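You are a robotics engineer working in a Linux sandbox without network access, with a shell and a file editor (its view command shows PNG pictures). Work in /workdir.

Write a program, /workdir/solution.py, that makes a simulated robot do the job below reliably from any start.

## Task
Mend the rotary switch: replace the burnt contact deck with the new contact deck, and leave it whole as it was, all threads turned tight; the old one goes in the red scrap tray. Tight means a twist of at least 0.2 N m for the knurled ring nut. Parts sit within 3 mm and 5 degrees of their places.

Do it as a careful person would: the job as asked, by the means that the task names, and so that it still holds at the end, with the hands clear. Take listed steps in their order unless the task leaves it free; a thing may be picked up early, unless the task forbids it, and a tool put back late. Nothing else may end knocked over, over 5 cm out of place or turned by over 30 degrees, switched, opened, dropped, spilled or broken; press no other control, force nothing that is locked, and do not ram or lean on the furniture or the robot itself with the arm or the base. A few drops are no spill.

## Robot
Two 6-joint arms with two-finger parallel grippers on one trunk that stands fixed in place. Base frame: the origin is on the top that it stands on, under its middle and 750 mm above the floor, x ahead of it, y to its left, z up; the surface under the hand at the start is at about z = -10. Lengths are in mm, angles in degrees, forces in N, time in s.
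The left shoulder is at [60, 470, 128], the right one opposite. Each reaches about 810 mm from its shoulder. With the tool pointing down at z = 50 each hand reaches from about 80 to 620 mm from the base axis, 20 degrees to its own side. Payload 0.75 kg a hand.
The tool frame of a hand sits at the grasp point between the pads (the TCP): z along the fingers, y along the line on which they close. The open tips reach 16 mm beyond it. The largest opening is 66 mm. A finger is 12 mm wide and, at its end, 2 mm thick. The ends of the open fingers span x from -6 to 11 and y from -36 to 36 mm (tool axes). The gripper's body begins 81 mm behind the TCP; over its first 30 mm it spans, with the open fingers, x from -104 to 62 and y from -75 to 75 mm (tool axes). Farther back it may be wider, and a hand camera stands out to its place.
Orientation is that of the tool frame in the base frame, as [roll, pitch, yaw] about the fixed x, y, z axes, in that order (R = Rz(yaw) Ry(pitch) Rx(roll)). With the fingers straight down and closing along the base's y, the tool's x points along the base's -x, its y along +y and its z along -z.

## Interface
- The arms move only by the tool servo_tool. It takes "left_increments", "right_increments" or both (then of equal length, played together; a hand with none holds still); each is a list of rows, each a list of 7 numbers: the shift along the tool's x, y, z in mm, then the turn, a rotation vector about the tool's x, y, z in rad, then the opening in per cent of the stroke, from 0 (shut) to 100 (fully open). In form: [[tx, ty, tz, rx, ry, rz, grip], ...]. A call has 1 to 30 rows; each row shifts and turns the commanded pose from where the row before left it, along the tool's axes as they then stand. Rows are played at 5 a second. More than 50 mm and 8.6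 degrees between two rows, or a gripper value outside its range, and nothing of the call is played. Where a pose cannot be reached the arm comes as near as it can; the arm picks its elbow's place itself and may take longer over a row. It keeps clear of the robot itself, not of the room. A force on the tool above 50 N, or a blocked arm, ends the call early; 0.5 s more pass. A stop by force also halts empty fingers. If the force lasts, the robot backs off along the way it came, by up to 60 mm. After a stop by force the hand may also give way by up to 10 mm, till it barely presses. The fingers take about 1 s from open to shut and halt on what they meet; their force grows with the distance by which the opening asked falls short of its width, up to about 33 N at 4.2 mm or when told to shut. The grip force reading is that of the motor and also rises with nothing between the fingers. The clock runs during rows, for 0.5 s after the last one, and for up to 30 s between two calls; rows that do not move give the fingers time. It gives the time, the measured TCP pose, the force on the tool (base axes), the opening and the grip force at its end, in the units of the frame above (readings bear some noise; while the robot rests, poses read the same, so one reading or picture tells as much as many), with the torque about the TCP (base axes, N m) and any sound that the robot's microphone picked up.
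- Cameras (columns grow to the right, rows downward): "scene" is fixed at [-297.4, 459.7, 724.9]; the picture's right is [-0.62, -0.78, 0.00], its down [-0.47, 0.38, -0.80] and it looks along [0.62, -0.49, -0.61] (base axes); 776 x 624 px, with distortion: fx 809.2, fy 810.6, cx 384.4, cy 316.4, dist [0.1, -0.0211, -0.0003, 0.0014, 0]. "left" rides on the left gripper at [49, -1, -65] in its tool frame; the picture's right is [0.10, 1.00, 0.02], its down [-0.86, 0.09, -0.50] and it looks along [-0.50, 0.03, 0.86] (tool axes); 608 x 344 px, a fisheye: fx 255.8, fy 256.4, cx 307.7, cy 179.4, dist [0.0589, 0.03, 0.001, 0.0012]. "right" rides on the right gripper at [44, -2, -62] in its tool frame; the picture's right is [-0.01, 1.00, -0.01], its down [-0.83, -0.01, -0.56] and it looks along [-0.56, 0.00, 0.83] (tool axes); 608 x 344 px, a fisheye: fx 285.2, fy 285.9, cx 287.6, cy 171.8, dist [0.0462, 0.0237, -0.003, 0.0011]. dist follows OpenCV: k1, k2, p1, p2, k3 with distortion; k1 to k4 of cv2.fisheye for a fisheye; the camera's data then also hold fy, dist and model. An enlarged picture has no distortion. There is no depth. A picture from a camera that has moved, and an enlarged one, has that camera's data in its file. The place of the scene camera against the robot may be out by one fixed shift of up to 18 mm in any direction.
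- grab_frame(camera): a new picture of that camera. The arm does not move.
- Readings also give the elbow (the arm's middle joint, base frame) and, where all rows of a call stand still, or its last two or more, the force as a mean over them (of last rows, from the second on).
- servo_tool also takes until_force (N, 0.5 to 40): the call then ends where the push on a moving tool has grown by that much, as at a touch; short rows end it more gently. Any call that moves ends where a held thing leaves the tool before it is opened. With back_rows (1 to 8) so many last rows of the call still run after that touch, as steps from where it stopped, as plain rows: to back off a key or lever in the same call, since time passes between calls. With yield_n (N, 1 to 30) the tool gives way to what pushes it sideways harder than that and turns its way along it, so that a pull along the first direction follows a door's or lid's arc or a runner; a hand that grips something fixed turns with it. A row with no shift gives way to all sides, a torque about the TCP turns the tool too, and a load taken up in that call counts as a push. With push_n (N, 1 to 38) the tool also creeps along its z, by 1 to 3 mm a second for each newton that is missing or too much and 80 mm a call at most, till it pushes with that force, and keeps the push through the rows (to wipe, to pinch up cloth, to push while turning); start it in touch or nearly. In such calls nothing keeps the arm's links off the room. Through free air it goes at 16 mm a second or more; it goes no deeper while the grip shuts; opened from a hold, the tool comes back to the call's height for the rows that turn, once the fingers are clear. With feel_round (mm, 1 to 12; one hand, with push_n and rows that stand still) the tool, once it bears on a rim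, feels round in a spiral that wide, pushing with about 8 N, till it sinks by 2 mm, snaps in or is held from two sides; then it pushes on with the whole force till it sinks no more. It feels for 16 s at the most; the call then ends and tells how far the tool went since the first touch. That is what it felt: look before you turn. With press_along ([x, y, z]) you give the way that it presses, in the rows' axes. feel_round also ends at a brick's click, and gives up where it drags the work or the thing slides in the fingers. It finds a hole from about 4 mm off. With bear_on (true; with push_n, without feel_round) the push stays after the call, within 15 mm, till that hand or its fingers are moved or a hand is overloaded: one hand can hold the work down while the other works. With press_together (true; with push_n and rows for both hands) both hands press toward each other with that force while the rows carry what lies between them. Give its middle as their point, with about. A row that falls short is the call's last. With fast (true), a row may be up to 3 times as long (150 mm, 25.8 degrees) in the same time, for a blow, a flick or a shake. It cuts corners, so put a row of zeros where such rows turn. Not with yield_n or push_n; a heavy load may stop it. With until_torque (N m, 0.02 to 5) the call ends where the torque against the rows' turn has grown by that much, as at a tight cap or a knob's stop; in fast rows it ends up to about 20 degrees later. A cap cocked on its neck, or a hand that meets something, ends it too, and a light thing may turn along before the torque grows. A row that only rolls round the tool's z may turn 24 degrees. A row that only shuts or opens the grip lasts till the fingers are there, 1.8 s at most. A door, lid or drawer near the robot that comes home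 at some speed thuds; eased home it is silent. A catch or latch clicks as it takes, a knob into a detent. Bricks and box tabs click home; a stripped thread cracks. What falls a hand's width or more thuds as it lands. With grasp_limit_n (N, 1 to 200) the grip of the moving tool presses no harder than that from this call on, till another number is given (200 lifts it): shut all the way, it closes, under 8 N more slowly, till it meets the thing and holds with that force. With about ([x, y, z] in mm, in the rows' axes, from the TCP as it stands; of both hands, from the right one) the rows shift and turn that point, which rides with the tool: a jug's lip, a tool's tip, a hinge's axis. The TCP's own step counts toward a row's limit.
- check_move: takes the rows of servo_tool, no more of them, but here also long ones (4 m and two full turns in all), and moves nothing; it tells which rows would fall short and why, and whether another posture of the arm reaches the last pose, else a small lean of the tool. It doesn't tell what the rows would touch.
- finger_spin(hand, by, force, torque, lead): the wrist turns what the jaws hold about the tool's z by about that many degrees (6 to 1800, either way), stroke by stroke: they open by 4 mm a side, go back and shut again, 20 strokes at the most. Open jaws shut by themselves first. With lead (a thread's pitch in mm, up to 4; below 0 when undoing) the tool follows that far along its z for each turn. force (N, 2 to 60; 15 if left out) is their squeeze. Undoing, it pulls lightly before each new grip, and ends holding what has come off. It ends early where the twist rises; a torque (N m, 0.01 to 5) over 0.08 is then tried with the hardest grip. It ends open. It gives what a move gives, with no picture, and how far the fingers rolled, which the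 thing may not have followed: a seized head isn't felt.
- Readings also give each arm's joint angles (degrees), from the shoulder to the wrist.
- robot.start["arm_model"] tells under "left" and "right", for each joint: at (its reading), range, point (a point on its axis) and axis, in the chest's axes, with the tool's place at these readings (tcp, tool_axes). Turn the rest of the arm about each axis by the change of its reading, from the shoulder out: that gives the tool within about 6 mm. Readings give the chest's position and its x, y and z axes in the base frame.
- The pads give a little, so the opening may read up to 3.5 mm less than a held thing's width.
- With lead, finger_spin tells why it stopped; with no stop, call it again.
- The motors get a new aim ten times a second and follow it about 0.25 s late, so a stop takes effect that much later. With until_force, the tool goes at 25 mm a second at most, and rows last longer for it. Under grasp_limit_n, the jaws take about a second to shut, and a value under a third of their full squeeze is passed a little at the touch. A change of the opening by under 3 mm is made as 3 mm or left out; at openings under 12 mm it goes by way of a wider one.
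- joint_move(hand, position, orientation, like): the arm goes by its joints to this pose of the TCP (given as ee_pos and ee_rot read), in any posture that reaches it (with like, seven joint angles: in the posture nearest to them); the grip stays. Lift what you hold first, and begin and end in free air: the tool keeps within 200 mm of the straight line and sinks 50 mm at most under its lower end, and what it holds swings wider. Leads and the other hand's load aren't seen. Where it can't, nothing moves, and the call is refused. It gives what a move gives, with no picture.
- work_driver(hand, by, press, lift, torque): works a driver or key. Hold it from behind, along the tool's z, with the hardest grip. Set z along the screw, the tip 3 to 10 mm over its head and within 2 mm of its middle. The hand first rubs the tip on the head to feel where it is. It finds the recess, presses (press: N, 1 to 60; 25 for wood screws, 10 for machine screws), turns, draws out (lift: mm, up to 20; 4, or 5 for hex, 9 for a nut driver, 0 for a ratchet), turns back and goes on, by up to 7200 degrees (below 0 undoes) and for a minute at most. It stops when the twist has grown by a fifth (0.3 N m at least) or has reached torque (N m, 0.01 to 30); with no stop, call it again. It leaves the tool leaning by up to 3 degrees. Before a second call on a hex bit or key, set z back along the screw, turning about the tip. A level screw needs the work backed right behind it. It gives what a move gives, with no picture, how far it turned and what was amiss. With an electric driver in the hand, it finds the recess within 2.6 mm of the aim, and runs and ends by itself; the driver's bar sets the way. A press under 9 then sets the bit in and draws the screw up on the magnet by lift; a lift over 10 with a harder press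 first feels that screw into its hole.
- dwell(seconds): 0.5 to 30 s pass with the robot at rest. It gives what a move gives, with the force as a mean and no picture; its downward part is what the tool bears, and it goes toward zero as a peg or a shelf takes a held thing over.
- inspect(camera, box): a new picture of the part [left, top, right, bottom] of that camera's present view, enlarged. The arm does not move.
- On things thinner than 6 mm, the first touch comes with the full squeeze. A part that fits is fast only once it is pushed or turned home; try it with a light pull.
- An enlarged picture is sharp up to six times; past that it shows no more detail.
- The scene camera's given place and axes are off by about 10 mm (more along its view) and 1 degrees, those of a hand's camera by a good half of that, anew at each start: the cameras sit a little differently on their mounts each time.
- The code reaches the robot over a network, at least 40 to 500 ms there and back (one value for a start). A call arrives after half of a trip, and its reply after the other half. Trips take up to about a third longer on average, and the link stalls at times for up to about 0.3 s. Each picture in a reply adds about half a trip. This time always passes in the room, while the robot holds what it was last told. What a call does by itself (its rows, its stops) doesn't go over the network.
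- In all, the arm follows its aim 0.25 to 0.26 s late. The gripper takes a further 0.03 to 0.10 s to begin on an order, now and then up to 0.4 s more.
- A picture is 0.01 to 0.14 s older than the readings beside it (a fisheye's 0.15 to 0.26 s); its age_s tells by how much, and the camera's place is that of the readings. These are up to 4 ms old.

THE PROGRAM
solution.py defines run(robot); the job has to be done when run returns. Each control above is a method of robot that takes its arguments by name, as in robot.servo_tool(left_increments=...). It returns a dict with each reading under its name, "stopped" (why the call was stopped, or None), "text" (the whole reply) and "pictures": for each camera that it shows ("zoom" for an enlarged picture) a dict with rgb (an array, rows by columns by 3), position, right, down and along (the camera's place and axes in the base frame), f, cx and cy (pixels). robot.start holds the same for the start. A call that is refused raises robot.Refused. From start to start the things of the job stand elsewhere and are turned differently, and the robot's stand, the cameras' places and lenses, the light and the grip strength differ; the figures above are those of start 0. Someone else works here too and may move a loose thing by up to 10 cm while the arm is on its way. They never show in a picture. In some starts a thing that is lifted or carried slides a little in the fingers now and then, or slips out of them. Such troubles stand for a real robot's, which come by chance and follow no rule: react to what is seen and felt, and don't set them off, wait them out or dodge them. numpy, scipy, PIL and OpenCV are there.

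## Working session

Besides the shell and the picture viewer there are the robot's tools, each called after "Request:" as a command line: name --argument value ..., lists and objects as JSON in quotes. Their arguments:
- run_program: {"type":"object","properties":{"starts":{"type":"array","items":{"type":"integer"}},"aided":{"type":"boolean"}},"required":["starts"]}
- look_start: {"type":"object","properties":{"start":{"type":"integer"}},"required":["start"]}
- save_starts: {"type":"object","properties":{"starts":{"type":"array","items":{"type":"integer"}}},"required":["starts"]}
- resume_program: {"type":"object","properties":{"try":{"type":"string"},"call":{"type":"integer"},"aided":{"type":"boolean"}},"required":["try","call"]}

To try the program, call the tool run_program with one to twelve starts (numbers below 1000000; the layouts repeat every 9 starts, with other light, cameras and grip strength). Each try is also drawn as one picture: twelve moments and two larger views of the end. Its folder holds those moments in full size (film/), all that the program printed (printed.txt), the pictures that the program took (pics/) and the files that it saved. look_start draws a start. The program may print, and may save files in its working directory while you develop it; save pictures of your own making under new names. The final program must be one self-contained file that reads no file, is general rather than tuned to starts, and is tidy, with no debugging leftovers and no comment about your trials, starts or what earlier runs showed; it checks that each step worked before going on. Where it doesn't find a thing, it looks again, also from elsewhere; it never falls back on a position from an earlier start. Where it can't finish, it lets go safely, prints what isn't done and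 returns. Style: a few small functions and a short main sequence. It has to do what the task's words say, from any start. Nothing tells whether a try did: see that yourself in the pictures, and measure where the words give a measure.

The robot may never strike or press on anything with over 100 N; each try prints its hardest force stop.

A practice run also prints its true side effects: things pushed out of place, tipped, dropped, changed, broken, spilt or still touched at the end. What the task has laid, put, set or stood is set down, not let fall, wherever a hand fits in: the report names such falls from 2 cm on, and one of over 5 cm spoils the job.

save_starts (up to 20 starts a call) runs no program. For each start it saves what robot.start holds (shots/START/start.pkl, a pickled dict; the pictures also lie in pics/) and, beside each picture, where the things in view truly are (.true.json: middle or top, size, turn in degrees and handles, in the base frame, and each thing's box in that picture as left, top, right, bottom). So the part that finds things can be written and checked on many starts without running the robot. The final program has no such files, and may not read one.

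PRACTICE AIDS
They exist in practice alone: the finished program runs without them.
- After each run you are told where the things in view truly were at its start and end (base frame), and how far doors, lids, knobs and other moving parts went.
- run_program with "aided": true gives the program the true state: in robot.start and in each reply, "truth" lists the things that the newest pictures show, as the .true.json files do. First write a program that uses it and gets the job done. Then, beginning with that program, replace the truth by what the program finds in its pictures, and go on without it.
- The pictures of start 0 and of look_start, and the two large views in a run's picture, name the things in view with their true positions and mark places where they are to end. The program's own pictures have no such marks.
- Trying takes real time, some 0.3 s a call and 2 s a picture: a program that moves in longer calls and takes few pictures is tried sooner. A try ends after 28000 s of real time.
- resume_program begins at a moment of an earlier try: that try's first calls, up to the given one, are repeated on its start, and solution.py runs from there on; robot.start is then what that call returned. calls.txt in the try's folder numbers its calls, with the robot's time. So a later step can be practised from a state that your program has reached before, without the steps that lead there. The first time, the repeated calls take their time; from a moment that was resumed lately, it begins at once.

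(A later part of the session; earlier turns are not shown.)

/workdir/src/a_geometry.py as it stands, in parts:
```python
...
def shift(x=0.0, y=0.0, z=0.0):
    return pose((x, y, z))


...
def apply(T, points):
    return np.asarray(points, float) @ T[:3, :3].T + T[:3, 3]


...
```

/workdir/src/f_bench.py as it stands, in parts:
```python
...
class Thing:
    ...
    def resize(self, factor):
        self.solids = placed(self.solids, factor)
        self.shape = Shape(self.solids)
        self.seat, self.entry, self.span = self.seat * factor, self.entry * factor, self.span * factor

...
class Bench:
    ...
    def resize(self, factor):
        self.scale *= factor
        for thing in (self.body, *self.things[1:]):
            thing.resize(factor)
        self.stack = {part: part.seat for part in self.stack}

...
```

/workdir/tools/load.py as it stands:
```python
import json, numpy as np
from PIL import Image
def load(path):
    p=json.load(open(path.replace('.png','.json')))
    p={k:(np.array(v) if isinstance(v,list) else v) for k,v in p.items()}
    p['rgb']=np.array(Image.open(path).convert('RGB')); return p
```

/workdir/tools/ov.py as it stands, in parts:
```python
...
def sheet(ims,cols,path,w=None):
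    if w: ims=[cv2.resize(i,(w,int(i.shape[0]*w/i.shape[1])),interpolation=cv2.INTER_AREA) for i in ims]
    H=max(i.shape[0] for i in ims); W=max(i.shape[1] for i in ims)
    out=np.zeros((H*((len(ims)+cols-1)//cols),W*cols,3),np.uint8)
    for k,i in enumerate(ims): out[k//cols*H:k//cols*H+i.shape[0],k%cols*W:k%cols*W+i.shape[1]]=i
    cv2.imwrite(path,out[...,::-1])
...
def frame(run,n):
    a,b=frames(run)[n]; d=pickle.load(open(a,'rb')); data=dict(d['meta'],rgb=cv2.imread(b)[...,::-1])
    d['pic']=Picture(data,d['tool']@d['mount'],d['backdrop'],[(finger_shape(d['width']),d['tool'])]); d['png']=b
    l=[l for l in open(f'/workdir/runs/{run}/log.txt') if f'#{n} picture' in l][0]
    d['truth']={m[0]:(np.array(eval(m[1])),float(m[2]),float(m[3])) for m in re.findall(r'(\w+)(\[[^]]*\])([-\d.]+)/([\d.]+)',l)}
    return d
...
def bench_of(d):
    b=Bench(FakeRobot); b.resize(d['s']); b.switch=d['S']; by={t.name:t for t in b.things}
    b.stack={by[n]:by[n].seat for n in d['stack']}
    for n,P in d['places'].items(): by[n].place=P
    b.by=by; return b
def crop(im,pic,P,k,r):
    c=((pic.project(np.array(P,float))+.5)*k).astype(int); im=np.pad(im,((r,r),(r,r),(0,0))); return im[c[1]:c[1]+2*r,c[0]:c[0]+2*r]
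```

```bash
cd /workdir && cat src/b_vision.py src/d_search.py; cat tools/ov.py
```

```text
from a_geometry import *


# ---------------------------------------------------------------- pictures and shape fitting

class Picture:
    """A picture with its camera's lens and place, the table's colour in it, and the fingers that cover part of it."""

    def __init__(self, data, place=None, backdrop=None, fingers=()):
        self.soft = cv2.GaussianBlur(np.asarray(data["rgb"], np.float32), (0, 0), 0.8)
        self.size = np.array(self.soft.shape[1::-1])
        self.focal = np.array([data["f"], data.get("fy", data["f"])], float)
        self.centre = np.array([data["cx"], data["cy"]], float)
        self.lens, self.dist = data.get("model"), data.get("dist")
        axes = Rotation.from_matrix(np.transpose([data["right"], data["down"], data["along"]])).as_matrix()
        self.place = pose(data["position"], axes) if place is None else place
        self.backdrop, self.fingers = backdrop, fingers

    def bend(self, r):
        k = self.dist
        if self.lens == "fisheye":
            t = np.arctan(r)
            return t * (1 + k[0] * t ** 2 + k[1] * t ** 4 + k[2] * t ** 6 + k[3] * t ** 8)
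        return r if k is None else r * (1 + k[0] * np.minimum(r, 1.2) ** 2 + k[1] * np.minimum(r, 1.2) ** 4)

    def project(self, points):
        points = apply(inv(self.place), points)
        flat = points[..., :2] / np.maximum(points[..., 2:], 2.0)
        r = norm(flat, axis=-1, keepdims=True) + 1e-9
        return flat * self.bend(r) / r * self.focal + self.centre

    def ray(self, pixel):
        flat = (pixel - self.centre) / self.focal
        r, radii = norm(flat) + 1e-9, np.tan(np.linspace(0, 1.45, 2000))
        way = np.r_[flat * np.interp(r, self.bend(radii), radii) / r, 1]
        return self.place[:3, :3] @ way / norm(way)

    def shows(self, pixels):
        return ((pixels > 4) & (pixels < self.size - 5)).all(axis=-1)

    def sample(self, pixels):
        x, y = np.moveaxis(pixels.astype(np.float32), -1, 0)
        return cv2.remap(self.soft, x.copy(), y.copy(), cv2.INTER_LINEAR, borderMode=cv2.BORDER_REPLICATE)


class Shape:
    """Convex solids (lower ring, upper ring, colour), listed from the bottom up; NaN is a colour that can't be told."""

    def __init__(self, solids):
        corners, edges, self.faces, colours = [], [], [], []
        for lower, upper, colour in solids:
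            n, first, top = len(upper), len(corners), len(self.faces)
            flat = np.allclose(lower, upper)
            corners += [*upper, *lower]
            self.faces.append(np.arange(first, first + n))
            if not flat:
                self.faces.append(np.arange(first + n, first + 2 * n)[::-1])
            for i in range(n):
                a, b, side = first + i, first + (i + 1) % n, top + 2 + i
                edges.append((a, b, top, top if flat else side, 0))
                if not flat:
                    self.faces.append(np.array([a, a + n, b + n, b]))
                    edges += [(a + n, b + n, top + 1, side, 0), (a, a + n, side, top + 2 + (i - 1) % n, n > 12)]
            colours += [colour] * (len(self.faces) - top)
        self.corners, self.edges = np.array(corners, float), np.array(edges)
        spread = self.corners[[[f[0], f[len(f) // 3], f[2 * len(f) // 3]] for f in self.faces]]
        normals = np.cross(spread[:, 1] - spread[:, 0], spread[:, 2] - spread[:, 0])
        self.normals, self.anchors = normals / (norm(normals, axis=1, keepdims=True) + 1e-12), spread[:, 0]
        self.colours = np.array(colours, float)
        self.middle = (self.corners.min(axis=0) + self.corners.max(axis=0)) / 2
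        self.radius = norm((self.corners - self.middle)[:, :2], axis=1).max()

    def facing(self, picture, T):
        return ((apply(inv(T), picture.place[:3, 3]) - self.anchors) * self.normals).sum(axis=1) > 0

    def shaded(self, T):
        return self.colours * (0.68 + 0.32 * np.abs(self.normals @ T[2, :3]))[:, None]


def draw(picture, scene, zoom=1.0):
    """Paint (shape, pose) pairs in order: a face number per pixel, each face's colour, each shape's first number."""
    numbers = np.zeros(np.round(picture.size[::-1] * zoom).astype(int), np.int32)
    palette, firsts = [picture.backdrop[None]], [1]
    for shape, T in [*scene, *picture.fingers]:
        pixels = (picture.project(apply(T, shape.corners)) + 0.5) * zoom - 0.5
        pixels = np.round(np.clip(pixels, -2e4, 2e4) * 16).astype(np.int32)
        for face in np.flatnonzero(shape.facing(picture, T)):
            cv2.fillConvexPoly(numbers, pixels[shape.faces[face]], int(firsts[-1] + face), shift=4)
        palette.append(shape.shaded(T))
        firsts.append(firsts[-1] + len(shape.faces))
    return numbers, np.concatenate(palette).astype(np.float32), firsts


def edge_points(shape, edges, along):
    return shape.corners[edges[:, 0]] * (1 - along) + shape.corners[edges[:, 1]] * along


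def visible_edges(picture, shape, T, below=(), above=(), spacing=4.0):
    """Points on the edges that should show: their edge, place along it, pixel, normal and colour step."""
    numbers, palette, firsts = draw(picture, [*below, (shape, T), *above])
    first, end = firsts[len(below):len(below) + 2]
    front = shape.facing(picture, T)
    sides = front[shape.edges[:, 2]].astype(int) + front[shape.edges[:, 3]]
    edges = shape.edges[(sides == 1) | ((sides == 2) & (shape.edges[:, 4] == 0))]
    corners = picture.project(apply(T, shape.corners))
    run = corners[edges[:, 1]] - corners[edges[:, 0]]
    marks = np.floor(np.cumsum(np.minimum(norm(run, axis=1), 600) / spacing)).astype(int)
    counts = np.diff(marks, prepend=0)
    owner = np.repeat(np.arange(len(edges)), counts)
    along = ((np.arange(len(owner)) - (marks - counts)[owner] + 0.5) / counts[owner])[:, None]
    edges, run = edges[owner], run[owner]
    pixels = picture.project(apply(T, edge_points(shape, edges, along)))
    normals = run[:, ::-1] * (1, -1) / (norm(run, axis=1, keepdims=True) + 1e-9)

    def look_up(image, where):
        x, y = np.clip(np.round(where), 0, picture.size - 1).astype(int).T
        return image[y, x]

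    ahead, behind = look_up(numbers, pixels + 2 * normals), look_up(numbers, pixels - 2 * normals)
    step = palette[ahead] - palette[behind]
    own = ((edges[:, 2:4] + first == ahead[:, None]) | (edges[:, 2:4] + first == behind[:, None])).any(axis=1)
    covered = look_up(cv2.dilate((numbers >= end).astype(np.uint8), np.ones((11, 11))), pixels) > 0
    keep = own & picture.shows(pixels) & ~covered & (ahead != behind) & ~(norm(step, axis=1) < 22)
    return edges[keep], along[keep], pixels[keep], normals[keep], step[keep]


def seek_steps(picture, pixels, normals, steps, reach):
    """How far along each normal the expected colour step lies, and how clearly (0 to 1) it shows."""
    offsets = np.arange(-reach - 2, reach + 3.0)
    line = pixels[:, None] + offsets[:, None] * normals[:, None]
    tangent = (normals[:, ::-1] * (1, -1))[:, None]
    profile = sum(picture.sample(line + k * tangent) for k in (-1.3, 0, 1.3)) / 3
    slope = profile[:, 2:] - profile[:, :-2]
    size = norm(steps, axis=1)
    match = (slope * steps[:, None]).sum(axis=2) / size[:, None]
    match *= np.abs(match) / (norm(slope, axis=2) + 1e-6)
    match, size = np.where(np.isnan(match), norm(slope, axis=2), match), np.nan_to_num(size, nan=120)
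    left, mid, right = match[:, :-2], match[:, 1:-1], match[:, 2:]
    clear = np.clip(mid / (0.2 * size[:, None] + 6), 0, 1.5) * ((mid >= left) & (mid > right) & (mid > 5))
    best = np.argmax(clear * np.exp(-0.7 * (offsets[2:-2] / reach) ** 2), axis=1)
    left, mid, right, clear = (a[np.arange(len(best)), best] for a in (left, mid, right, clear))
    fine = np.clip(0.5 * (left - right) / np.minimum(left - 2 * mid + right, -1e-6), -0.5, 0.5)
    return offsets[2:-2][best] + fine, np.minimum(clear, 1)


def fit(picture, shape, T, doubt, below=(), above=(), reaches=(12, 7, 4, 3)):
    """Refine a shape's pose T (doubt in mm and degrees); gives the share of its edges found, and the pose."""
    start, total, share = T, np.zeros(6), 0.0
    stiffness = np.diag(1 / np.square(doubt))
    for reach in reaches:
        edges, along, pixels, normals, steps = visible_edges(picture, shape, T, below, above)
        if len(edges) < 20:
            return 0.0, T
        offset, clear = seek_steps(picture, pixels, normals, steps, reach)
        points = edge_points(shape, edges, along)

        def misfit(v):
            return ((picture.project(apply(start @ untwist(v), points)) - pixels) * normals).sum(axis=1) - offset

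        slopes = (np.array([misfit(total + 0.01 * axis) for axis in np.eye(6)]) - misfit(total)).T / 0.01
        for width in np.geomspace(reach, max(reach / 5, 0.6), 6):
            error = misfit(total)
            weighted = slopes.T * (0.3 * clear / (1 + (error / width) ** 2) ** 2 / max(width, 1) ** 2)
            total -= np.linalg.solve(weighted @ slopes + stiffness, weighted @ error + stiffness @ total)
        T = start @ untwist(total)
        share = np.mean((np.abs(misfit(total)) < 1.3) & (clear > 0.3))
    return share, T


def slide(picture, shape, T, reach):
    """Slide the drawn shape over the picture, level and up to reach mm; gives the best match and its pose."""
    middle, eye = apply(T, shape.middle), picture.place[:3, 3]
    span = np.ptp(picture.project(apply(T, shape.corners)), axis=0).max()
    zoom = 1 / np.clip(np.round(span / 60), 1, 6)
    numbers, palette, firsts = draw(picture, [(shape, T)], zoom)
    mask = cv2.dilate(((numbers > 0) & (numbers < firsts[1])).astype(np.uint8), np.ones((7, 7))) & (numbers < firsts[1])
    x, y, w, h = cv2.boundingRect(mask)
    if mask.sum() < 60:
        return -1.0, T
    pad = int(reach / norm(middle - eye) * picture.focal[0] * zoom * 1.2) + 1
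    small = cv2.resize(picture.soft, numbers.shape[::-1], interpolation=cv2.INTER_AREA) - palette[0]
    area = np.pad(small, ((pad, pad), (pad, pad), (0, 0)))[y:y + h + 2 * pad, x:x + w + 2 * pad]
    mask = mask[y:y + h, x:x + w].astype(np.float32)
    palette = np.where(np.isnan(palette), 0.7 * palette[0], palette)
    pattern = cv2.GaussianBlur(palette[numbers[y:y + h, x:x + w]], (0, 0), 0.8)
    pattern = (pattern - pattern[mask > 0].mean(axis=0)) * mask[..., None]

    def sums(image, kernel):
        return cv2.matchTemplate(np.ascontiguousarray(image), kernel, cv2.TM_CCORR)

    spread = sums((area ** 2).sum(axis=2), mask) - sum(sums(area[..., c], mask) ** 2 for c in range(3)) / mask.sum()
    match = sums(area, pattern) / np.sqrt(np.maximum(spread, 0) + 100 * mask.sum()) / (norm(pattern) + 1e-6)
    _, peak, _, where = cv2.minMaxLoc(match)
    ray = picture.ray(picture.project(middle) + (np.array(where) - pad) / zoom)
    return peak, pose(eye + ray * (middle - eye)[2] / min(ray[2], -0.1) - middle) @ T


def best(tries):
    """Of (score, pose) pairs, the one that scores highest."""
    return max(tries, key=lambda pair: pair[0], default=(0.0, None))
from c_parts import *


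# ---------------------------------------------------------------- searching the table

CELL = 4.0
GRID = np.stack(np.meshgrid(np.arange(20, 580, CELL), np.arange(-520, 521, CELL), 0.0, indexing="ij"), axis=-1)[:, :, 0]


def bare_table(picture):
    """The cells of GRID in which the picture shows the bare table. Notes the table's colour in the picture."""
    pixels = picture.project(GRID)
    colours = picture.sample(pixels)
    light = np.log(colours + 8).mean(axis=-1)
    hue = np.log(colours + 8) - light[..., None]
    near = picture.shows(pixels) & (light > 3.8) & (np.abs(GRID).max(axis=-1) < 330)
    bare = picture.shows(pixels) & (norm(hue - np.median(hue[near], axis=0), axis=-1) < 0.11)
    bare &= np.abs(light - np.median(light[near])) < 0.5
    picture.backdrop = np.median(colours[bare], axis=0)
    return bare


def blobs(bare, radius, count=10):
    """Spots where something of about this radius covers the table."""
    inner, outer = (cv2.GaussianBlur(bare.astype(np.float32), (0, 0), k * radius / CELL) for k in (0.4, 1.0))
    strength = outer - inner
    peaks = (strength == cv2.dilate(strength, np.ones((9, 9)))) & (strength > 0.05)
    return GRID[peaks][np.argsort(-strength[peaks])[:count]]


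def match_near(picture, shape, guesses, reach, doubt=(10, 10, 4, 1, 1, 15)):
    """Slide and fit a shape from each guessed pose; gives the best score, up to 1, and its pose."""
    slid = sorted((slide(picture, shape, T, reach) for T in guesses), key=lambda pair: -pair[0])
    fits = [fit(picture, shape, slide(picture, shape, T, 8)[1], doubt) for _, T in slid[:8]]
    return best(((share + slide(picture, shape, T, 1)[0]) / 2, T) for share, T in fits)


def hunt(picture, shape):
    """Search the whole picture for a shape that stands on the table."""
    spots = blobs(bare_table(picture), shape.radius)
    return match_near(picture, shape, [pose(spot) @ spin(yaw) for spot in spots for yaw in range(0, 360, 20)], shape.radius)
import sys; sys.path[:0]=['/workdir/src','/workdir/tools']
from d_search import *
from load import load
import pickle,glob,time
np.set_printoptions(precision=2,suppress=True,linewidth=200)
def overlay(pic,items,k=1):
    im=cv2.resize(pic.soft.astype(np.uint8),None,fx=k,fy=k,interpolation=cv2.INTER_CUBIC)
    for i,(sh,T) in enumerate(items):
        e,al,px,n,st=visible_edges(pic,sh,T,items[:i],items[i+1:])
        if not len(e): continue
        o,c=seek_steps(pic,px,n,st,3)
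        for p,oo,cc in zip(px,o,c):
            cv2.circle(im,tuple(np.round(((p+.5)*k-.5)*16).astype(int).tolist()),14,(0,255,0) if abs(oo)<1.3 and cc>.3 else (255,0,255),-1,shift=4)
    return im
def sheet(ims,cols,path,w=None):
    if w: ims=[cv2.resize(i,(w,int(i.shape[0]*w/i.shape[1])),interpolation=cv2.INTER_AREA) for i in ims]
    H=max(i.shape[0] for i in ims); W=max(i.shape[1] for i in ims)
    out=np.zeros((H*((len(ims)+cols-1)//cols),W*cols,3),np.uint8)
    for k,i in enumerate(ims): out[k//cols*H:k//cols*H+i.shape[0],k%cols*W:k%cols*W+i.shape[1]]=i
    cv2.imwrite(path,out[...,::-1])
from f_bench import *
import re
def frames(run):
    pk=sorted(glob.glob(f'/workdir/runs/{run}/[0-9]*.pkl')); pn=sorted([f for f in glob.glob(f'/workdir/runs/{run}/pics/*.png') if '/000_' not in f and 'scene' not in f],key=lambda f:int(f.split('/')[-1].split('_')[0]))
    return {int(a[-8:-4]):(a,b) for a,b in zip(pk,pn)}
def frame(run,n):
    a,b=frames(run)[n]; d=pickle.load(open(a,'rb')); data=dict(d['meta'],rgb=cv2.imread(b)[...,::-1])
    d['pic']=Picture(data,d['tool']@d['mount'],d['backdrop'],[(finger_shape(d['width']),d['tool'])]); d['png']=b
    l=[l for l in open(f'/workdir/runs/{run}/log.txt') if f'#{n} picture' in l][0]
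    d['truth']={m[0]:(np.array(eval(m[1])),float(m[2]),float(m[3])) for m in re.findall(r'(\w+)(\[[^]]*\])([-\d.]+)/([\d.]+)',l)}
    return d
class FakeRobot: start=pickle.load(open('/workdir/shots/0/start.pkl','rb'))
def bench_of(d):
    b=Bench(FakeRobot); b.resize(d['s']); b.switch=d['S']; by={t.name:t for t in b.things}
    b.stack={by[n]:by[n].seat for n in d['stack']}
    for n,P in d['places'].items(): by[n].place=P
    b.by=by; return b
def crop(im,pic,P,k,r):
    c=((pic.project(np.array(P,float))+.5)*k).astype(int); im=np.pad(im,((r,r),(r,r),(0,0))); return im[c[1]:c[1]+2*r,c[0]:c[0]+2*r]
```

```bash
cd /workdir && grep -v '^     ' runs/020_start9/log.txt | cut -c1-170 | sed -n '18,200p' | grep -v '^  switch' | cut -c1-150
```

```text
pick left knob 90 [303.21 106.75  85.22   0.     0.   -82.16]
  gripped 12.2 12.76 [-0.28 -0.04 -0.91  0.31 -0.02  0.03]
  held knob 0.67 moved [-0.06 -0.29 -0.12 -0.69 -0.   -0.11] in tool [ 2.01  0.06 29.71] w 12.2
put_down left knob [184. 112.   0.  -0.  -0. -90.]
  held knob 0.8 moved [-0.01 -0.22  0.23 -0.28 -0.   -0.03] in tool [ 2.22  0.07 29.48] w 12.2
  touched at [-2.62 -1.02 -0.8  -0.02 -0.18 -0.46]
STEP take_off ring nut
  stroke -0.02 25.7 [ 0.94 -1.27 93.16]
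  stroke -0.05 25.7 [ 0.28 -1.69 95.96]
  stroke -0.09 26.5 [-0.62 -1.66 94.26]
  stroke -0.02 27.0 [ 1.19 -1.71 94.16]
  stroke -0.02 27.0 [ 1.58 -1.76 93.66]
  stroke 0.04 27.3 [ 1.17 -1.81 94.26]
  stroke 0.04 27.0 [ 1.48 -1.75 94.26]
pick left ring nut 90 [ 303.21  106.75   78.41   -0.     -0.   -142.16]
  gripped 27.0 27.27 [-0.47  0.09 -2.34 -0.25 -0.21  0.21]
  held ring nut 0.44 moved [ 0.08  0.23  1.66 -0.16  0.03 -0.  ] in tool [ 1.3  -0.08 13.99] w 27.0
put_down left ring nut [ 292.  236.    0.   -0.   -0. -140.]
  held ring nut 0.54 moved [ 0.05 -1.9   2.34 -0.19 -0.04  0.  ] in tool [ 3.2  -0.13 11.64] w 27.0
  touched at [ 1.32 -1.77  6.21 -0.07  0.03 -0.05]
STEP take_off scale plate
pick left scale plate 0 [303.21 106.75  65.44   0.     0.   -82.16]
  gripped 54.9 55.57 [-0.39  0.11 -2.08  0.07 -0.31 -0.36]
  held scale plate 0.94 moved [-1.08 -0.17  0.31  0.66 -0.49  2.47] in tool [ 2.69 -0.17 15.11] w 54.9
put_down left scale plate [204. 208.   0.   0.   0. -80.]
  held scale plate 0.96 moved [ 0.05  0.05 -0.06  0.05 -0.12 -0.03] in tool [ 2.64 -0.12 15.16] w 54.9
  touched at [-2.61  0.04  3.22  0.18 -0.09  0.02]
STEP discard burnt deck
pick left burnt deck 0 [303.21 106.75  50.04   0.     0.   -82.16]
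  gripped 45.5 45.89 [-0.26  0.1  -0.8   0.05 -0.18  0.35]
  held burnt deck 0.66 moved [-0.09 -0.11  0.31  0.18  0.32 -1.2 ] in tool [ 1.83 -0.11 17.88] w 45.5
put_down left burnt deck [288.  -8.   0.   0.   0. -80.]
  held burnt deck 0.7 moved [ 0.17  0.02 -0.05  0.23 -0.32  0.01] in tool [ 1.67 -0.1  17.93] w 45.2
  touched at [-1.59 -0.8   1.26 -0.59  1.47  0.2 ]
pick right burnt deck 180 [286.94  -6.57   1.26   0.54   1.63 -79.79]
  look_at burnt deck 0.75 [ 29.12 -14.17  -0.39   0.39  -0.12  -4.38]
  look_at burnt deck 0.77 [ 0.24  0.49  0.74  0.12 -0.79  0.02]
  look_at burnt deck 0.77 [ 0.04 -0.01  0.21  0.18 -0.1   0.06]
  look_at burnt deck 0.74 [-0.11 -0.16 -0.29 -0.06 -0.27  0.05]
  gripped 45.2 45.89 [-0.72 -0.72 -1.82 -0.04  0.08 -0.08]
  held burnt deck 0.72 moved [ 0.09  0.11 -0.37  0.32  0.54 -0.24] in tool [ 1.37 -0.11 17.55] w 45.2
tray 0.59 [ 6.14 -4.08  3.94 -0.16  0.13 -3.51]
put_down right burnt deck [ 288.01 -183.03    4.      0.      0.    -87.31]
  held burnt deck 0.53 moved [ 0.04 -0.03  0.22 -0.09  0.19 -0.06] in tool [ 1.41 -0.07 17.33] w 45.2
  touched at [ 1.24 -1.35  0.69 -0.06  0.08 -0.03]
STEP put_on new deck
pick left new deck 0 [197.62 -23.17   0.22   0.18   0.05 -23.29]
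  look_at new deck 0.92 [ 1.09 -0.88  0.94  0.25 -0.68 -0.46]
  look_at new deck 0.89 [-0.17 -0.59 -0.23  0.05 -0.1  -0.02]
  gripped 45.5 45.89 [-1.43 -0.01 -1.47  0.13  0.07  0.02]
  held new deck 0.96 moved [-0.39 -0.08  0.44 -0.09 -0.02  0.02] in tool [ 0.96 -0.08 17.09] w 45.5
  held new deck 0.87 moved [ 0.05 -0.06 -0.04 -0.23  0.02  0.01] in tool [ 0.91 -0.14 17.13] w 45.5
  held new deck 0.87 moved [ 0.   -0.    0.   -0.02 -0.01 -0.01] in tool [ 0.91 -0.15 17.12] w 45.5
  try 0 [0. 0.] [-0.96 -0.03 87.33 -0.13  0.18 -0.07]
  down [ 0.38 -0.04 51.13 -0.23  0.08  0.03] 50.04 [ 3.8 -8.4 18.2]
  seat new deck 0.79 [ 0.09  0.1   0.79 -0.01 -0.18  0.  ] [ 0.08 -0.11  0.3  -0.11  0.33 -0.03]
STEP put_on scale plate
pick left scale plate 0 [203.59 210.57   3.22   0.09  -0.21 -79.98]
  look_at scale plate 0.83 [ 0.59 -7.41 -2.49  0.11  0.29 -1.56]
  look_at scale plate 0.89 [-0.2  -0.58  0.03  0.11 -0.09 -0.1 ]
  gripped 54.6 55.57 [-0.8   0.27 -0.68  0.09  0.08  0.02]
  held scale plate 0.96 moved [ 0.05 -0.16  0.18 -0.32 -0.11  0.01] in tool [ 1.14 -0.16 16.64] w 54.6
  held scale plate 0.87 moved [-0.03 -0.05  0.   -0.12  0.03 -0.02] in tool [ 1.18 -0.21 16.64] w 54.6
  held scale plate 0.86 moved [-0.02 -0.01  0.03  0.   -0.01  0.02] in tool [ 1.2  -0.21 16.61] w 54.6
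  try 0 [0. 0.] [-0.25 -0.12 87.54  0.05  0.15  0.15]
  down [ 0.12 -0.37 66.04  0.05  0.15  0.05] 65.44 [ 2.5 -4.  17.8]
  seat scale plate 0.83 [-0.91 -0.77  0.36  0.25 -0.54 -0.06] [-0.22 -0.25 -0.52  0.06  0.48  0.06]
STEP put_on ring nut
pick left ring nut 90 [ 289.85  236.51    6.21    0.01    0.1  -140.05]
  look_at ring nut 0.71 [ 1.55  1.85 -3.32 -0.22  0.13 29.99]
  look_at ring nut 0.65 [ -0.27   0.15  -0.24  -0.01  -0.4  -89.39]
  gripped 27.0 27.27 [-1.02 -0.82 -1.37 -0.15 -0.01  0.14]
  held ring nut 0.52 moved [-0.04 -0.02 -0.01 -0.07 -0.02 -0.  ] in tool [ 1.    0.04 16.64] w 27.0
  held ring nut 0.67 moved [-0.01 -0.05  0.11 -0.03 -0.   -0.  ] in tool [ 1.05  0.04 16.52] w 27.0
  held ring nut 0.65 moved [-0.02  0.13 -0.17  0.15  0.01 -0.  ] in tool [ 0.92  0.07 16.7 ] w 27.0
  try 0 [0. 0.] [ 0.    0.15 89.25  0.18 -0.05 -0.04]
  down [ 0.23 -0.18 82.35  0.18  0.05 -0.04] 78.41 [ 7.  -9.6 17.8]
  held ring nut 0.69 moved [ 0.    0.26 -0.42 -0.1   0.05  0.  ] in tool [ 0.66  0.06 17.12] w 27.0
  try 1 [-0.59  0.54] [-0.53  0.66 89.04 -0.02 -0.11 -0.14]
  down [ 0.28  0.09 81.73  0.08 -0.41 -0.24] 78.41 [ 3.5 -6.4 13.8]
  held ring nut 0.68 moved [-0.02  0.03 -0.06  0.01  0.13  0.  ] in tool [ 0.63  0.08 17.17] w 27.0
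  try 2 [ 0.1  -1.13] [-0.15 -1.55 88.68  0.08  0.02 -0.24]
  down [ 1.42 -1.01 87.67  0.18 -0.28 -0.24] 78.41 [ 2.3 -3.9 12.4]
  held ring nut 0.68 moved [-0.02 -0.   -0.01 -0.02  0.1   0.  ] in tool [ 0.63  0.1  17.18] w 26.8
  try 3 [0.84 1.1 ] [ 0.75  1.22 87.67 -0.04  0.03  0.16]
  down [ 0.3  -0.05 81.67 -0.14 -0.07  0.16] 78.41 [ 0.8 -4.3 18.6]
  held ring nut 0.69 moved [ 0.   -0.1   0.08  0.01  0.06  0.  ] in tool [ 0.74  0.1  17.1 ] w 26.8
  try 4 [-1.58 -0.28] [-1.65 -0.13 87.75  0.07  0.09 -0.04]
  down [ 0.31  0.05 82.05  0.17 -0.32 -0.14] 78.41 [ 6.6 -9.  18.6]
  held ring nut 0.69 moved [-0.05  0.53 -0.66  0.46  0.02 -0.  ] in tool [ 0.2   0.15 17.76] w 26.8
  try 5 [ 1.51 -0.96] [ 1.64 -0.77 88.09 -0.17  0.01  0.16]
  down [ 0.19  0.59 81.29  0.33  0.01 -0.04] 78.41 [ 5.2 -4.4 15.7]
  seat ring nut 0.54 [ 0.65 -1.32 10.87  0.39 -0.01 -0.02] [-0.5  -0.09  0.05 -0.02  0.04  0.04]
STEP tighten ring nut
  stroke 0.09 26.8 [ 0.92 -0.77 93.87]
  stroke -0.02 26.3 [ 0.61 -0.83 93.87]
  stroke 0.06 26.3 [ 0.5  -0.92 93.67]
  stroke 0.03 27.0 [ 0.5  -0.92 93.57]
  stroke 0.07 27.8 [ 0.14 -1.27 94.27]
  stroke -0.01 28.1 [ 1.09 -0.29 94.57]
  stroke 0.09 28.1 [ 0.03 -1.36 92.67]
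  stroke 0.09 26.3 [ 0.99 -0.98 94.27]
  tighten 0.81 0.07 26.3
  tighten 0.81 0.07 26.3
  tighten 1.01 0.13 26.3
  tighten 0.81 0.1 26.3
  tighten 0.91 0.06 26.3
  tighten 0.91 0.04 26.3
  tighten 0.9 0.09 26.3
  tighten 0.8 0.03 26.3
  tighten 0.7 0.11 26.3
  tighten 0.6 0.08 26.3
  tighten 0.8 0.05 26.3
  tighten 0.7 0.06 26.3
  tighten 0.9 0.06 26.3
  tighten 0.4 0.02 26.3
  tighten 0.5 0.08 26.3
  tighten 0.8 0.09 26.3
  seat ring nut 0.52 [ 0.49 -0.42  3.4   0.05  0.16 -0.05] [-0.01  0.   -0.    0.    0.01  0.  ]
STEP put_on knob
pick left knob 90 [182.98 114.62  -0.8   -0.16  -0.13 -90.46]
  look_at knob 0.89 [ 1.1   0.64 -0.12 -0.13  0.06  0.06]
  look_at knob 0.88 [-0.07 -0.23  0.15 -0.99  0.11 -0.  ]
  gripped 12.2 12.76 [-0.59  0.52 -0.7   0.15 -0.02 -0.06]
  held knob 0.78 moved [ 0.1  -0.19  0.19 -0.77  0.08 -0.12] in tool [ 1.59 -0.1  29.61] w 12.2
  held knob 0.63 moved [-0.19 -0.19  0.03 -0.33  0.3  -0.08] in tool [ 1.78  0.09 29.58] w 12.2
  try 0 [0. 0.] [ -0.62   0.35 100.99  -0.19   0.28   0.  ]
  down [ 0.78 -0.06 85.58 -0.09 -0.22 -0.11] 90.22 [ 4.4 -7.8 16.9]
  pushed [ 1.09  0.2  85.48  0.52 -1.42 -0.13] 85.22 [ 0.1  0.7 41.7]
  held knob 0.59 moved [ 0.1  -0.04 -0.34 -0.46  0.09  0.22] in tool [ 1.83 -0.01 29.93] w 12.2
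  seat knob 0.82 [ 0.58  0.2   0.94 -0.08  0.32  0.26] [ 0.18 -0.28 -0.31 -0.08 -0.03 -0.03]
```

```bash
cd /workdir && awk '/STEP tighten/,0' runs/020_start11/log.txt | grep -v 'glide' | cut -c1-260 | sed -n '1,60p' | grep -E 'n14|stroke|SETBACK' | head -30; cat runs/020_start11/printed.txt | head; ls runs/020_start11 | grep -v pkl
```

```text
      #510 r t738.8 n14 [310.0, -22.3, 83.2] [-180.0, 1.8, 85.6] F [-0.8, -0.6, 0.3] M [-0.4, 0.15, 0.05] w 25.8
  stroke 0.05 25.8 [ 0.04 -0.83 93.52]
      #512 r t743.6 n14 [311.5, -21.4, 83.4] [178.9, 0.8, 34.7] F [1.2, 2.9, -2.6] M [-0.11, 0.06, -0.03] w 40.7
      #516 r t751.9 n14 [310.1, -23.2, 81.2] [-179.8, 1.8, 86.0] F [-3.5, -5.5, -1.3] M [-0.42, 0.12, 0.11] w 25.8
  stroke 0.11 25.8 [ 0.89 -0.52 91.52]
      #518 r t756.7 n14 [311.8, -20.1, 85.8] [179.1, 0.6, 34.9] F [5.2, 9.6, 1.0] M [-0.27, 0.14, -0.03] w 40.7
      #522 r t764.8 n14 [310.2, -23.5, 82.1] [179.7, 2.0, 85.8] F [1.1, 2.3, 0.3] M [-0.09, 0.07, 0.04] w 25.8
  stroke 0.04 25.8 [ 1.15 -0.35 92.42]
      #524 r t769.7 n14 [311.1, -21.6, 84.2] [178.5, 0.6, 34.8] F [-0.5, -1.8, -3.1] M [0.03, 0.01, -0.01] w 40.7
      #529 r t779.1 n14 [310.0, -23.5, 80.9] [179.6, 1.9, 85.7] F [-0.2, -2.3, -0.4] M [-0.18, 0.12, 0.06] w 25.8
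  stroke 0.06 25.8 [ 1.2  -0.55 91.22]
      #531 r t783.9 n14 [309.1, -22.4, 80.9] [178.5, 0.8, 35.1] F [7.2, 11.6, 0.9] M [-0.21, 0.21, -0.02] w 40.7
      #534 r t791.0 n14 [310.0, -23.0, 83.0] [-179.9, 1.7, 86.3] F [4.9, 9.9, 1.9] M [-0.49, 0.2, 0.06] w 25.8
  stroke 0.06 25.8 [ 0.72 -0.67 93.32]
      #536 r t795.9 n14 [311.4, -21.5, 84.5] [179.0, 0.7, 35.2] F [-6.1, -9.0, -5.1] M [0.35, -0.15, -0.04] w 40.7
      #541 r t806.2 n14 [310.6, -19.3, 82.4] [179.6, 0.6, 86.1] F [11.2, 24.2, 3.8] M [-0.19, 0.24, 0.14] w 26.2
  stroke 0.14 26.2 [-3.02 -0.97 92.72]
      #543 r t811.2 n14 [312.4, -23.7, 82.0] [178.7, 0.7, 35.2] F [3.1, 6.9, -0.5] M [-0.19, 0.16, -0.03] w 40.2
      #546 r t817.6 n14 [321.6, -33.1, 86.7] [-177.3, -1.1, -138.1] F [3.1, 6.4, 1.5] M [-0.08, 0.03, -0.01] w 0.0 stopped in row 8 (right hand): the held thing left the tool; the commanded pose is now the measured one
SETBACK stopped in row 8 (right hand): the held thing left the tool; the commanded pose is now the measured one
Not done: stopped in row 9 (right hand): the held thing left the tool; the commanded pose is now the measured one
calls.txt
film
film.png
log.txt
pics
printed.txt
solution.py
```

```bash
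cd /workdir && ls runs | tail -20; python3 -c "
import json
d=json.load(open('shots/0/pics/000_scene.true.json')) if __import__('os').path.exists('shots/0/pics/000_scene.true.json') else None
print(d)
" | cut -c1-2500; ls shots/0 shots/0/pics; grep 'picture' runs/020_start9/log.txt | sed -n '60,62p'
```

```text
006_start7
006_start8
007_start1
007_start4
008_start1
009_start1
010_start1
011_start3
012_start5
013_start1
014_start1
015_start1
018_start13
018_start15
018_start9
019_start13
019_start15
019_start9
020_start11
020_start9
{'time_s': 0.0, 'things': [{'name': 'new contact deck', 'centre': [193.0, -26.0, -2.0], 'size': [51.0, 46.0, 15.0], 'yaw': -24.0, 'tilt': 0, 'foot_top_z': [-10.0, 6.0], 'box': [430, 424, 480, 468]}, {'name': 'scale plate', 'centre': [300.0, 106.0, 60.0], 'size': [56.0, 56.0, 9.0], 'yaw': -82.0, 'tilt': 0, 'foot_top_z': [55.0, 64.0], 'box': [273, 390, 342, 435]}, {'name': 'knurled ring nut', 'centre': [300.0, 106.0, 71.0], 'size': [29.0, 29.0, 11.0], 'yaw': -3.0, 'tilt': 0, 'foot_top_z': [66.0, 77.0], 'box': [294, 392, 320, 410]}, {'name': 'pointer knob', 'centre': [301.0, 106.0, 90.0], 'size': [21.0, 46.0, 26.0], 'yaw': -82.0, 'tilt': 0, 'foot_top_z': [77.0, 103.0], 'box': [290, 369, 322, 403]}, {'name': 'burnt contact deck', 'centre': [300.0, 106.0, 48.0], 'size': [51.0, 46.0, 15.0], 'yaw': -82.0, 'tilt': 0, 'foot_top_z': [40.0, 55.0], 'box': [280, 413, 337, 439]}, {'name': 'red scrap tray', 'top': [287.0, -186.0, -6.0], 'size': [118.0, 91.0], 'yaw': -86.0}, {'name': 'switch leaflet', 'centre': [494.0, 223.0, 114.0], 'size': [392.0, 180.0, 247.0], 'yaw': -85.0, 'tilt': 0, 'foot_top_z': [-10.0, 238.0], 'box': [-10, 180, 313, 523]}, {'name': 'red scrap tray', 'centre': [287.0, -186.0, 1.0], 'size': [126.0, 99.0, 22.0], 'yaw': -86.0, 'tilt': 0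, 'foot_top_z': [-10.0, 12.0], 'box': [436, 308, 555, 395]}]}
shots/0:
pics
start.pkl

shots/0/pics:
000_left.json
000_left.png
000_left.true.json
000_right.json
000_right.png
000_right.true.json
000_scene.json
000_scene.png
000_scene.true.json
      #397 picture deck[301.0, 106.0, 48.0]-82.0/0 plat[194.0, 207.0, -5.0]-82.0/0 nut[288.0, 234.0, -4.0]6.0/0 knob[181.0, 113.0, 3.0]-90.0/0 burnt[285.0, -186.0, 2.0]-87.0/0 tray[287.0, -186.0, 1.0]-86.0/0
      #403 picture deck[301.0, 106.0, 48.0]-82.0/0 plat[194.0, 207.0, -5.0]-82.0/0 nut[288.0, 234.0, -4.0]6.0/0 knob[181.0, 113.0, 3.0]-90.0/0 burnt[285.0, -186.0, 2.0]-87.0/0 tray[287.0, -186.0, 1.0]-86.0/0
      #406 picture deck[301.0, 106.0, 48.0]-82.0/0 plat[194.0, 207.0, -5.0]-82.0/0 nut[288.0, 234.0, -4.0]6.0/0 knob[181.0, 113.0, 3.0]-90.0/0 burnt[285.0, -186.0, 2.0]-87.0/0 tray[287.0, -186.0, 1.0]-86.0/0
```

```bash
cd /workdir && grep -n -B1 -E 'held ring|look_at ring|seat ring' runs/020_start9/log.txt runs/020_start11/log.txt | grep picture | sed -E 's/.*(020_start[0-9]+).*#([0-9]+) picture.*(nut\[[^]]*\][-0-9./]*).*/\1 \2 \3/' | tr '\n' ';'; cat > /tmp/nutv.py <<'E'
import sys; sys.path.insert(0,'/workdir/tools')
from ov import *
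ims=[]
for run,n in eval(sys.argv[1]):
    d=frame(run,n); pic=d['pic']; b=bench_of(d)
    P=(d['tool']@d['grip']) if d['load']=='ring nut' else (b.switch@shift(z=b.nut.seat) if 'ring nut' in d['stack'] else d['places']['ring nut'])
    raw=cv2.imread(d['png'])[...,::-1]; k=2
    im=cv2.resize(raw,None,fx=k,fy=k,interpolation=cv2.INTER_CUBIC)
    ims.append(crop(im,pic,apply(P,(0,0,5)),k,230))
sheet(ims,3,'/tmp/a.png')
E
```

```text
020_start9 195 nut[300.0, 108.0, 103.0]2.0/0;020_start9 200 nut[291.0, 235.0, 21.0]5.0/1;020_start9 460 nut[288.0, 234.0, -4.0]6.0/0;020_start9 463 nut[288.0, 234.0, -4.0]6.0/0;020_start9 468 nut[290.0, 234.0, 23.0]7.0/1;020_start9 473 nut[300.0, 108.0, 104.0]64.0/1;020_start9 480 nut[300.0, 108.0, 96.0]64.0/1;020_start9 490 nut[301.0, 106.0, 88.0]65.0/0;020_start9 502 nut[301.0, 106.0, 89.0]65.0/0;020_start9 513 nut[299.0, 104.0, 88.0]65.0/0;020_start9 527 nut[300.0, 105.0, 88.0]65.0/0;020_start9 538 nut[300.0, 106.0, 87.0]65.0/0;020_start9 551 nut[300.0, 106.0, 76.0]66.0/0;020_start9 617 nut[300.0, 106.0, 70.0]27.0/0;020_start11 215 nut[308.0, -18.0, 101.0]-121.0/0;020_start11 220 nut[337.0, -210.0, 24.0]-115.0/1;020_start11 457 nut[334.0, -210.0, -4.0]-118.0/0;020_start11 460 nut[334.0, -210.0, -4.0]-118.0/0;020_start11 468 nut[335.0, -208.0, 25.0]-118.0/1;020_start11 473 nut[308.0, -19.0, 100.0]-172.0/3;020_start11 479 nut[307.0, -18.0, 96.0]-172.0/3;020_start11 497 nut[307.0, -19.0, 74.0]-172.0/0;
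```

```bash
cd /workdir && python3 /tmp/nutv.py "[('020_start9',463),('020_start9',473),('020_start9',551),('020_start9',617),('020_start11',460),('020_start11',215)]"
```

```text
(no output)
```

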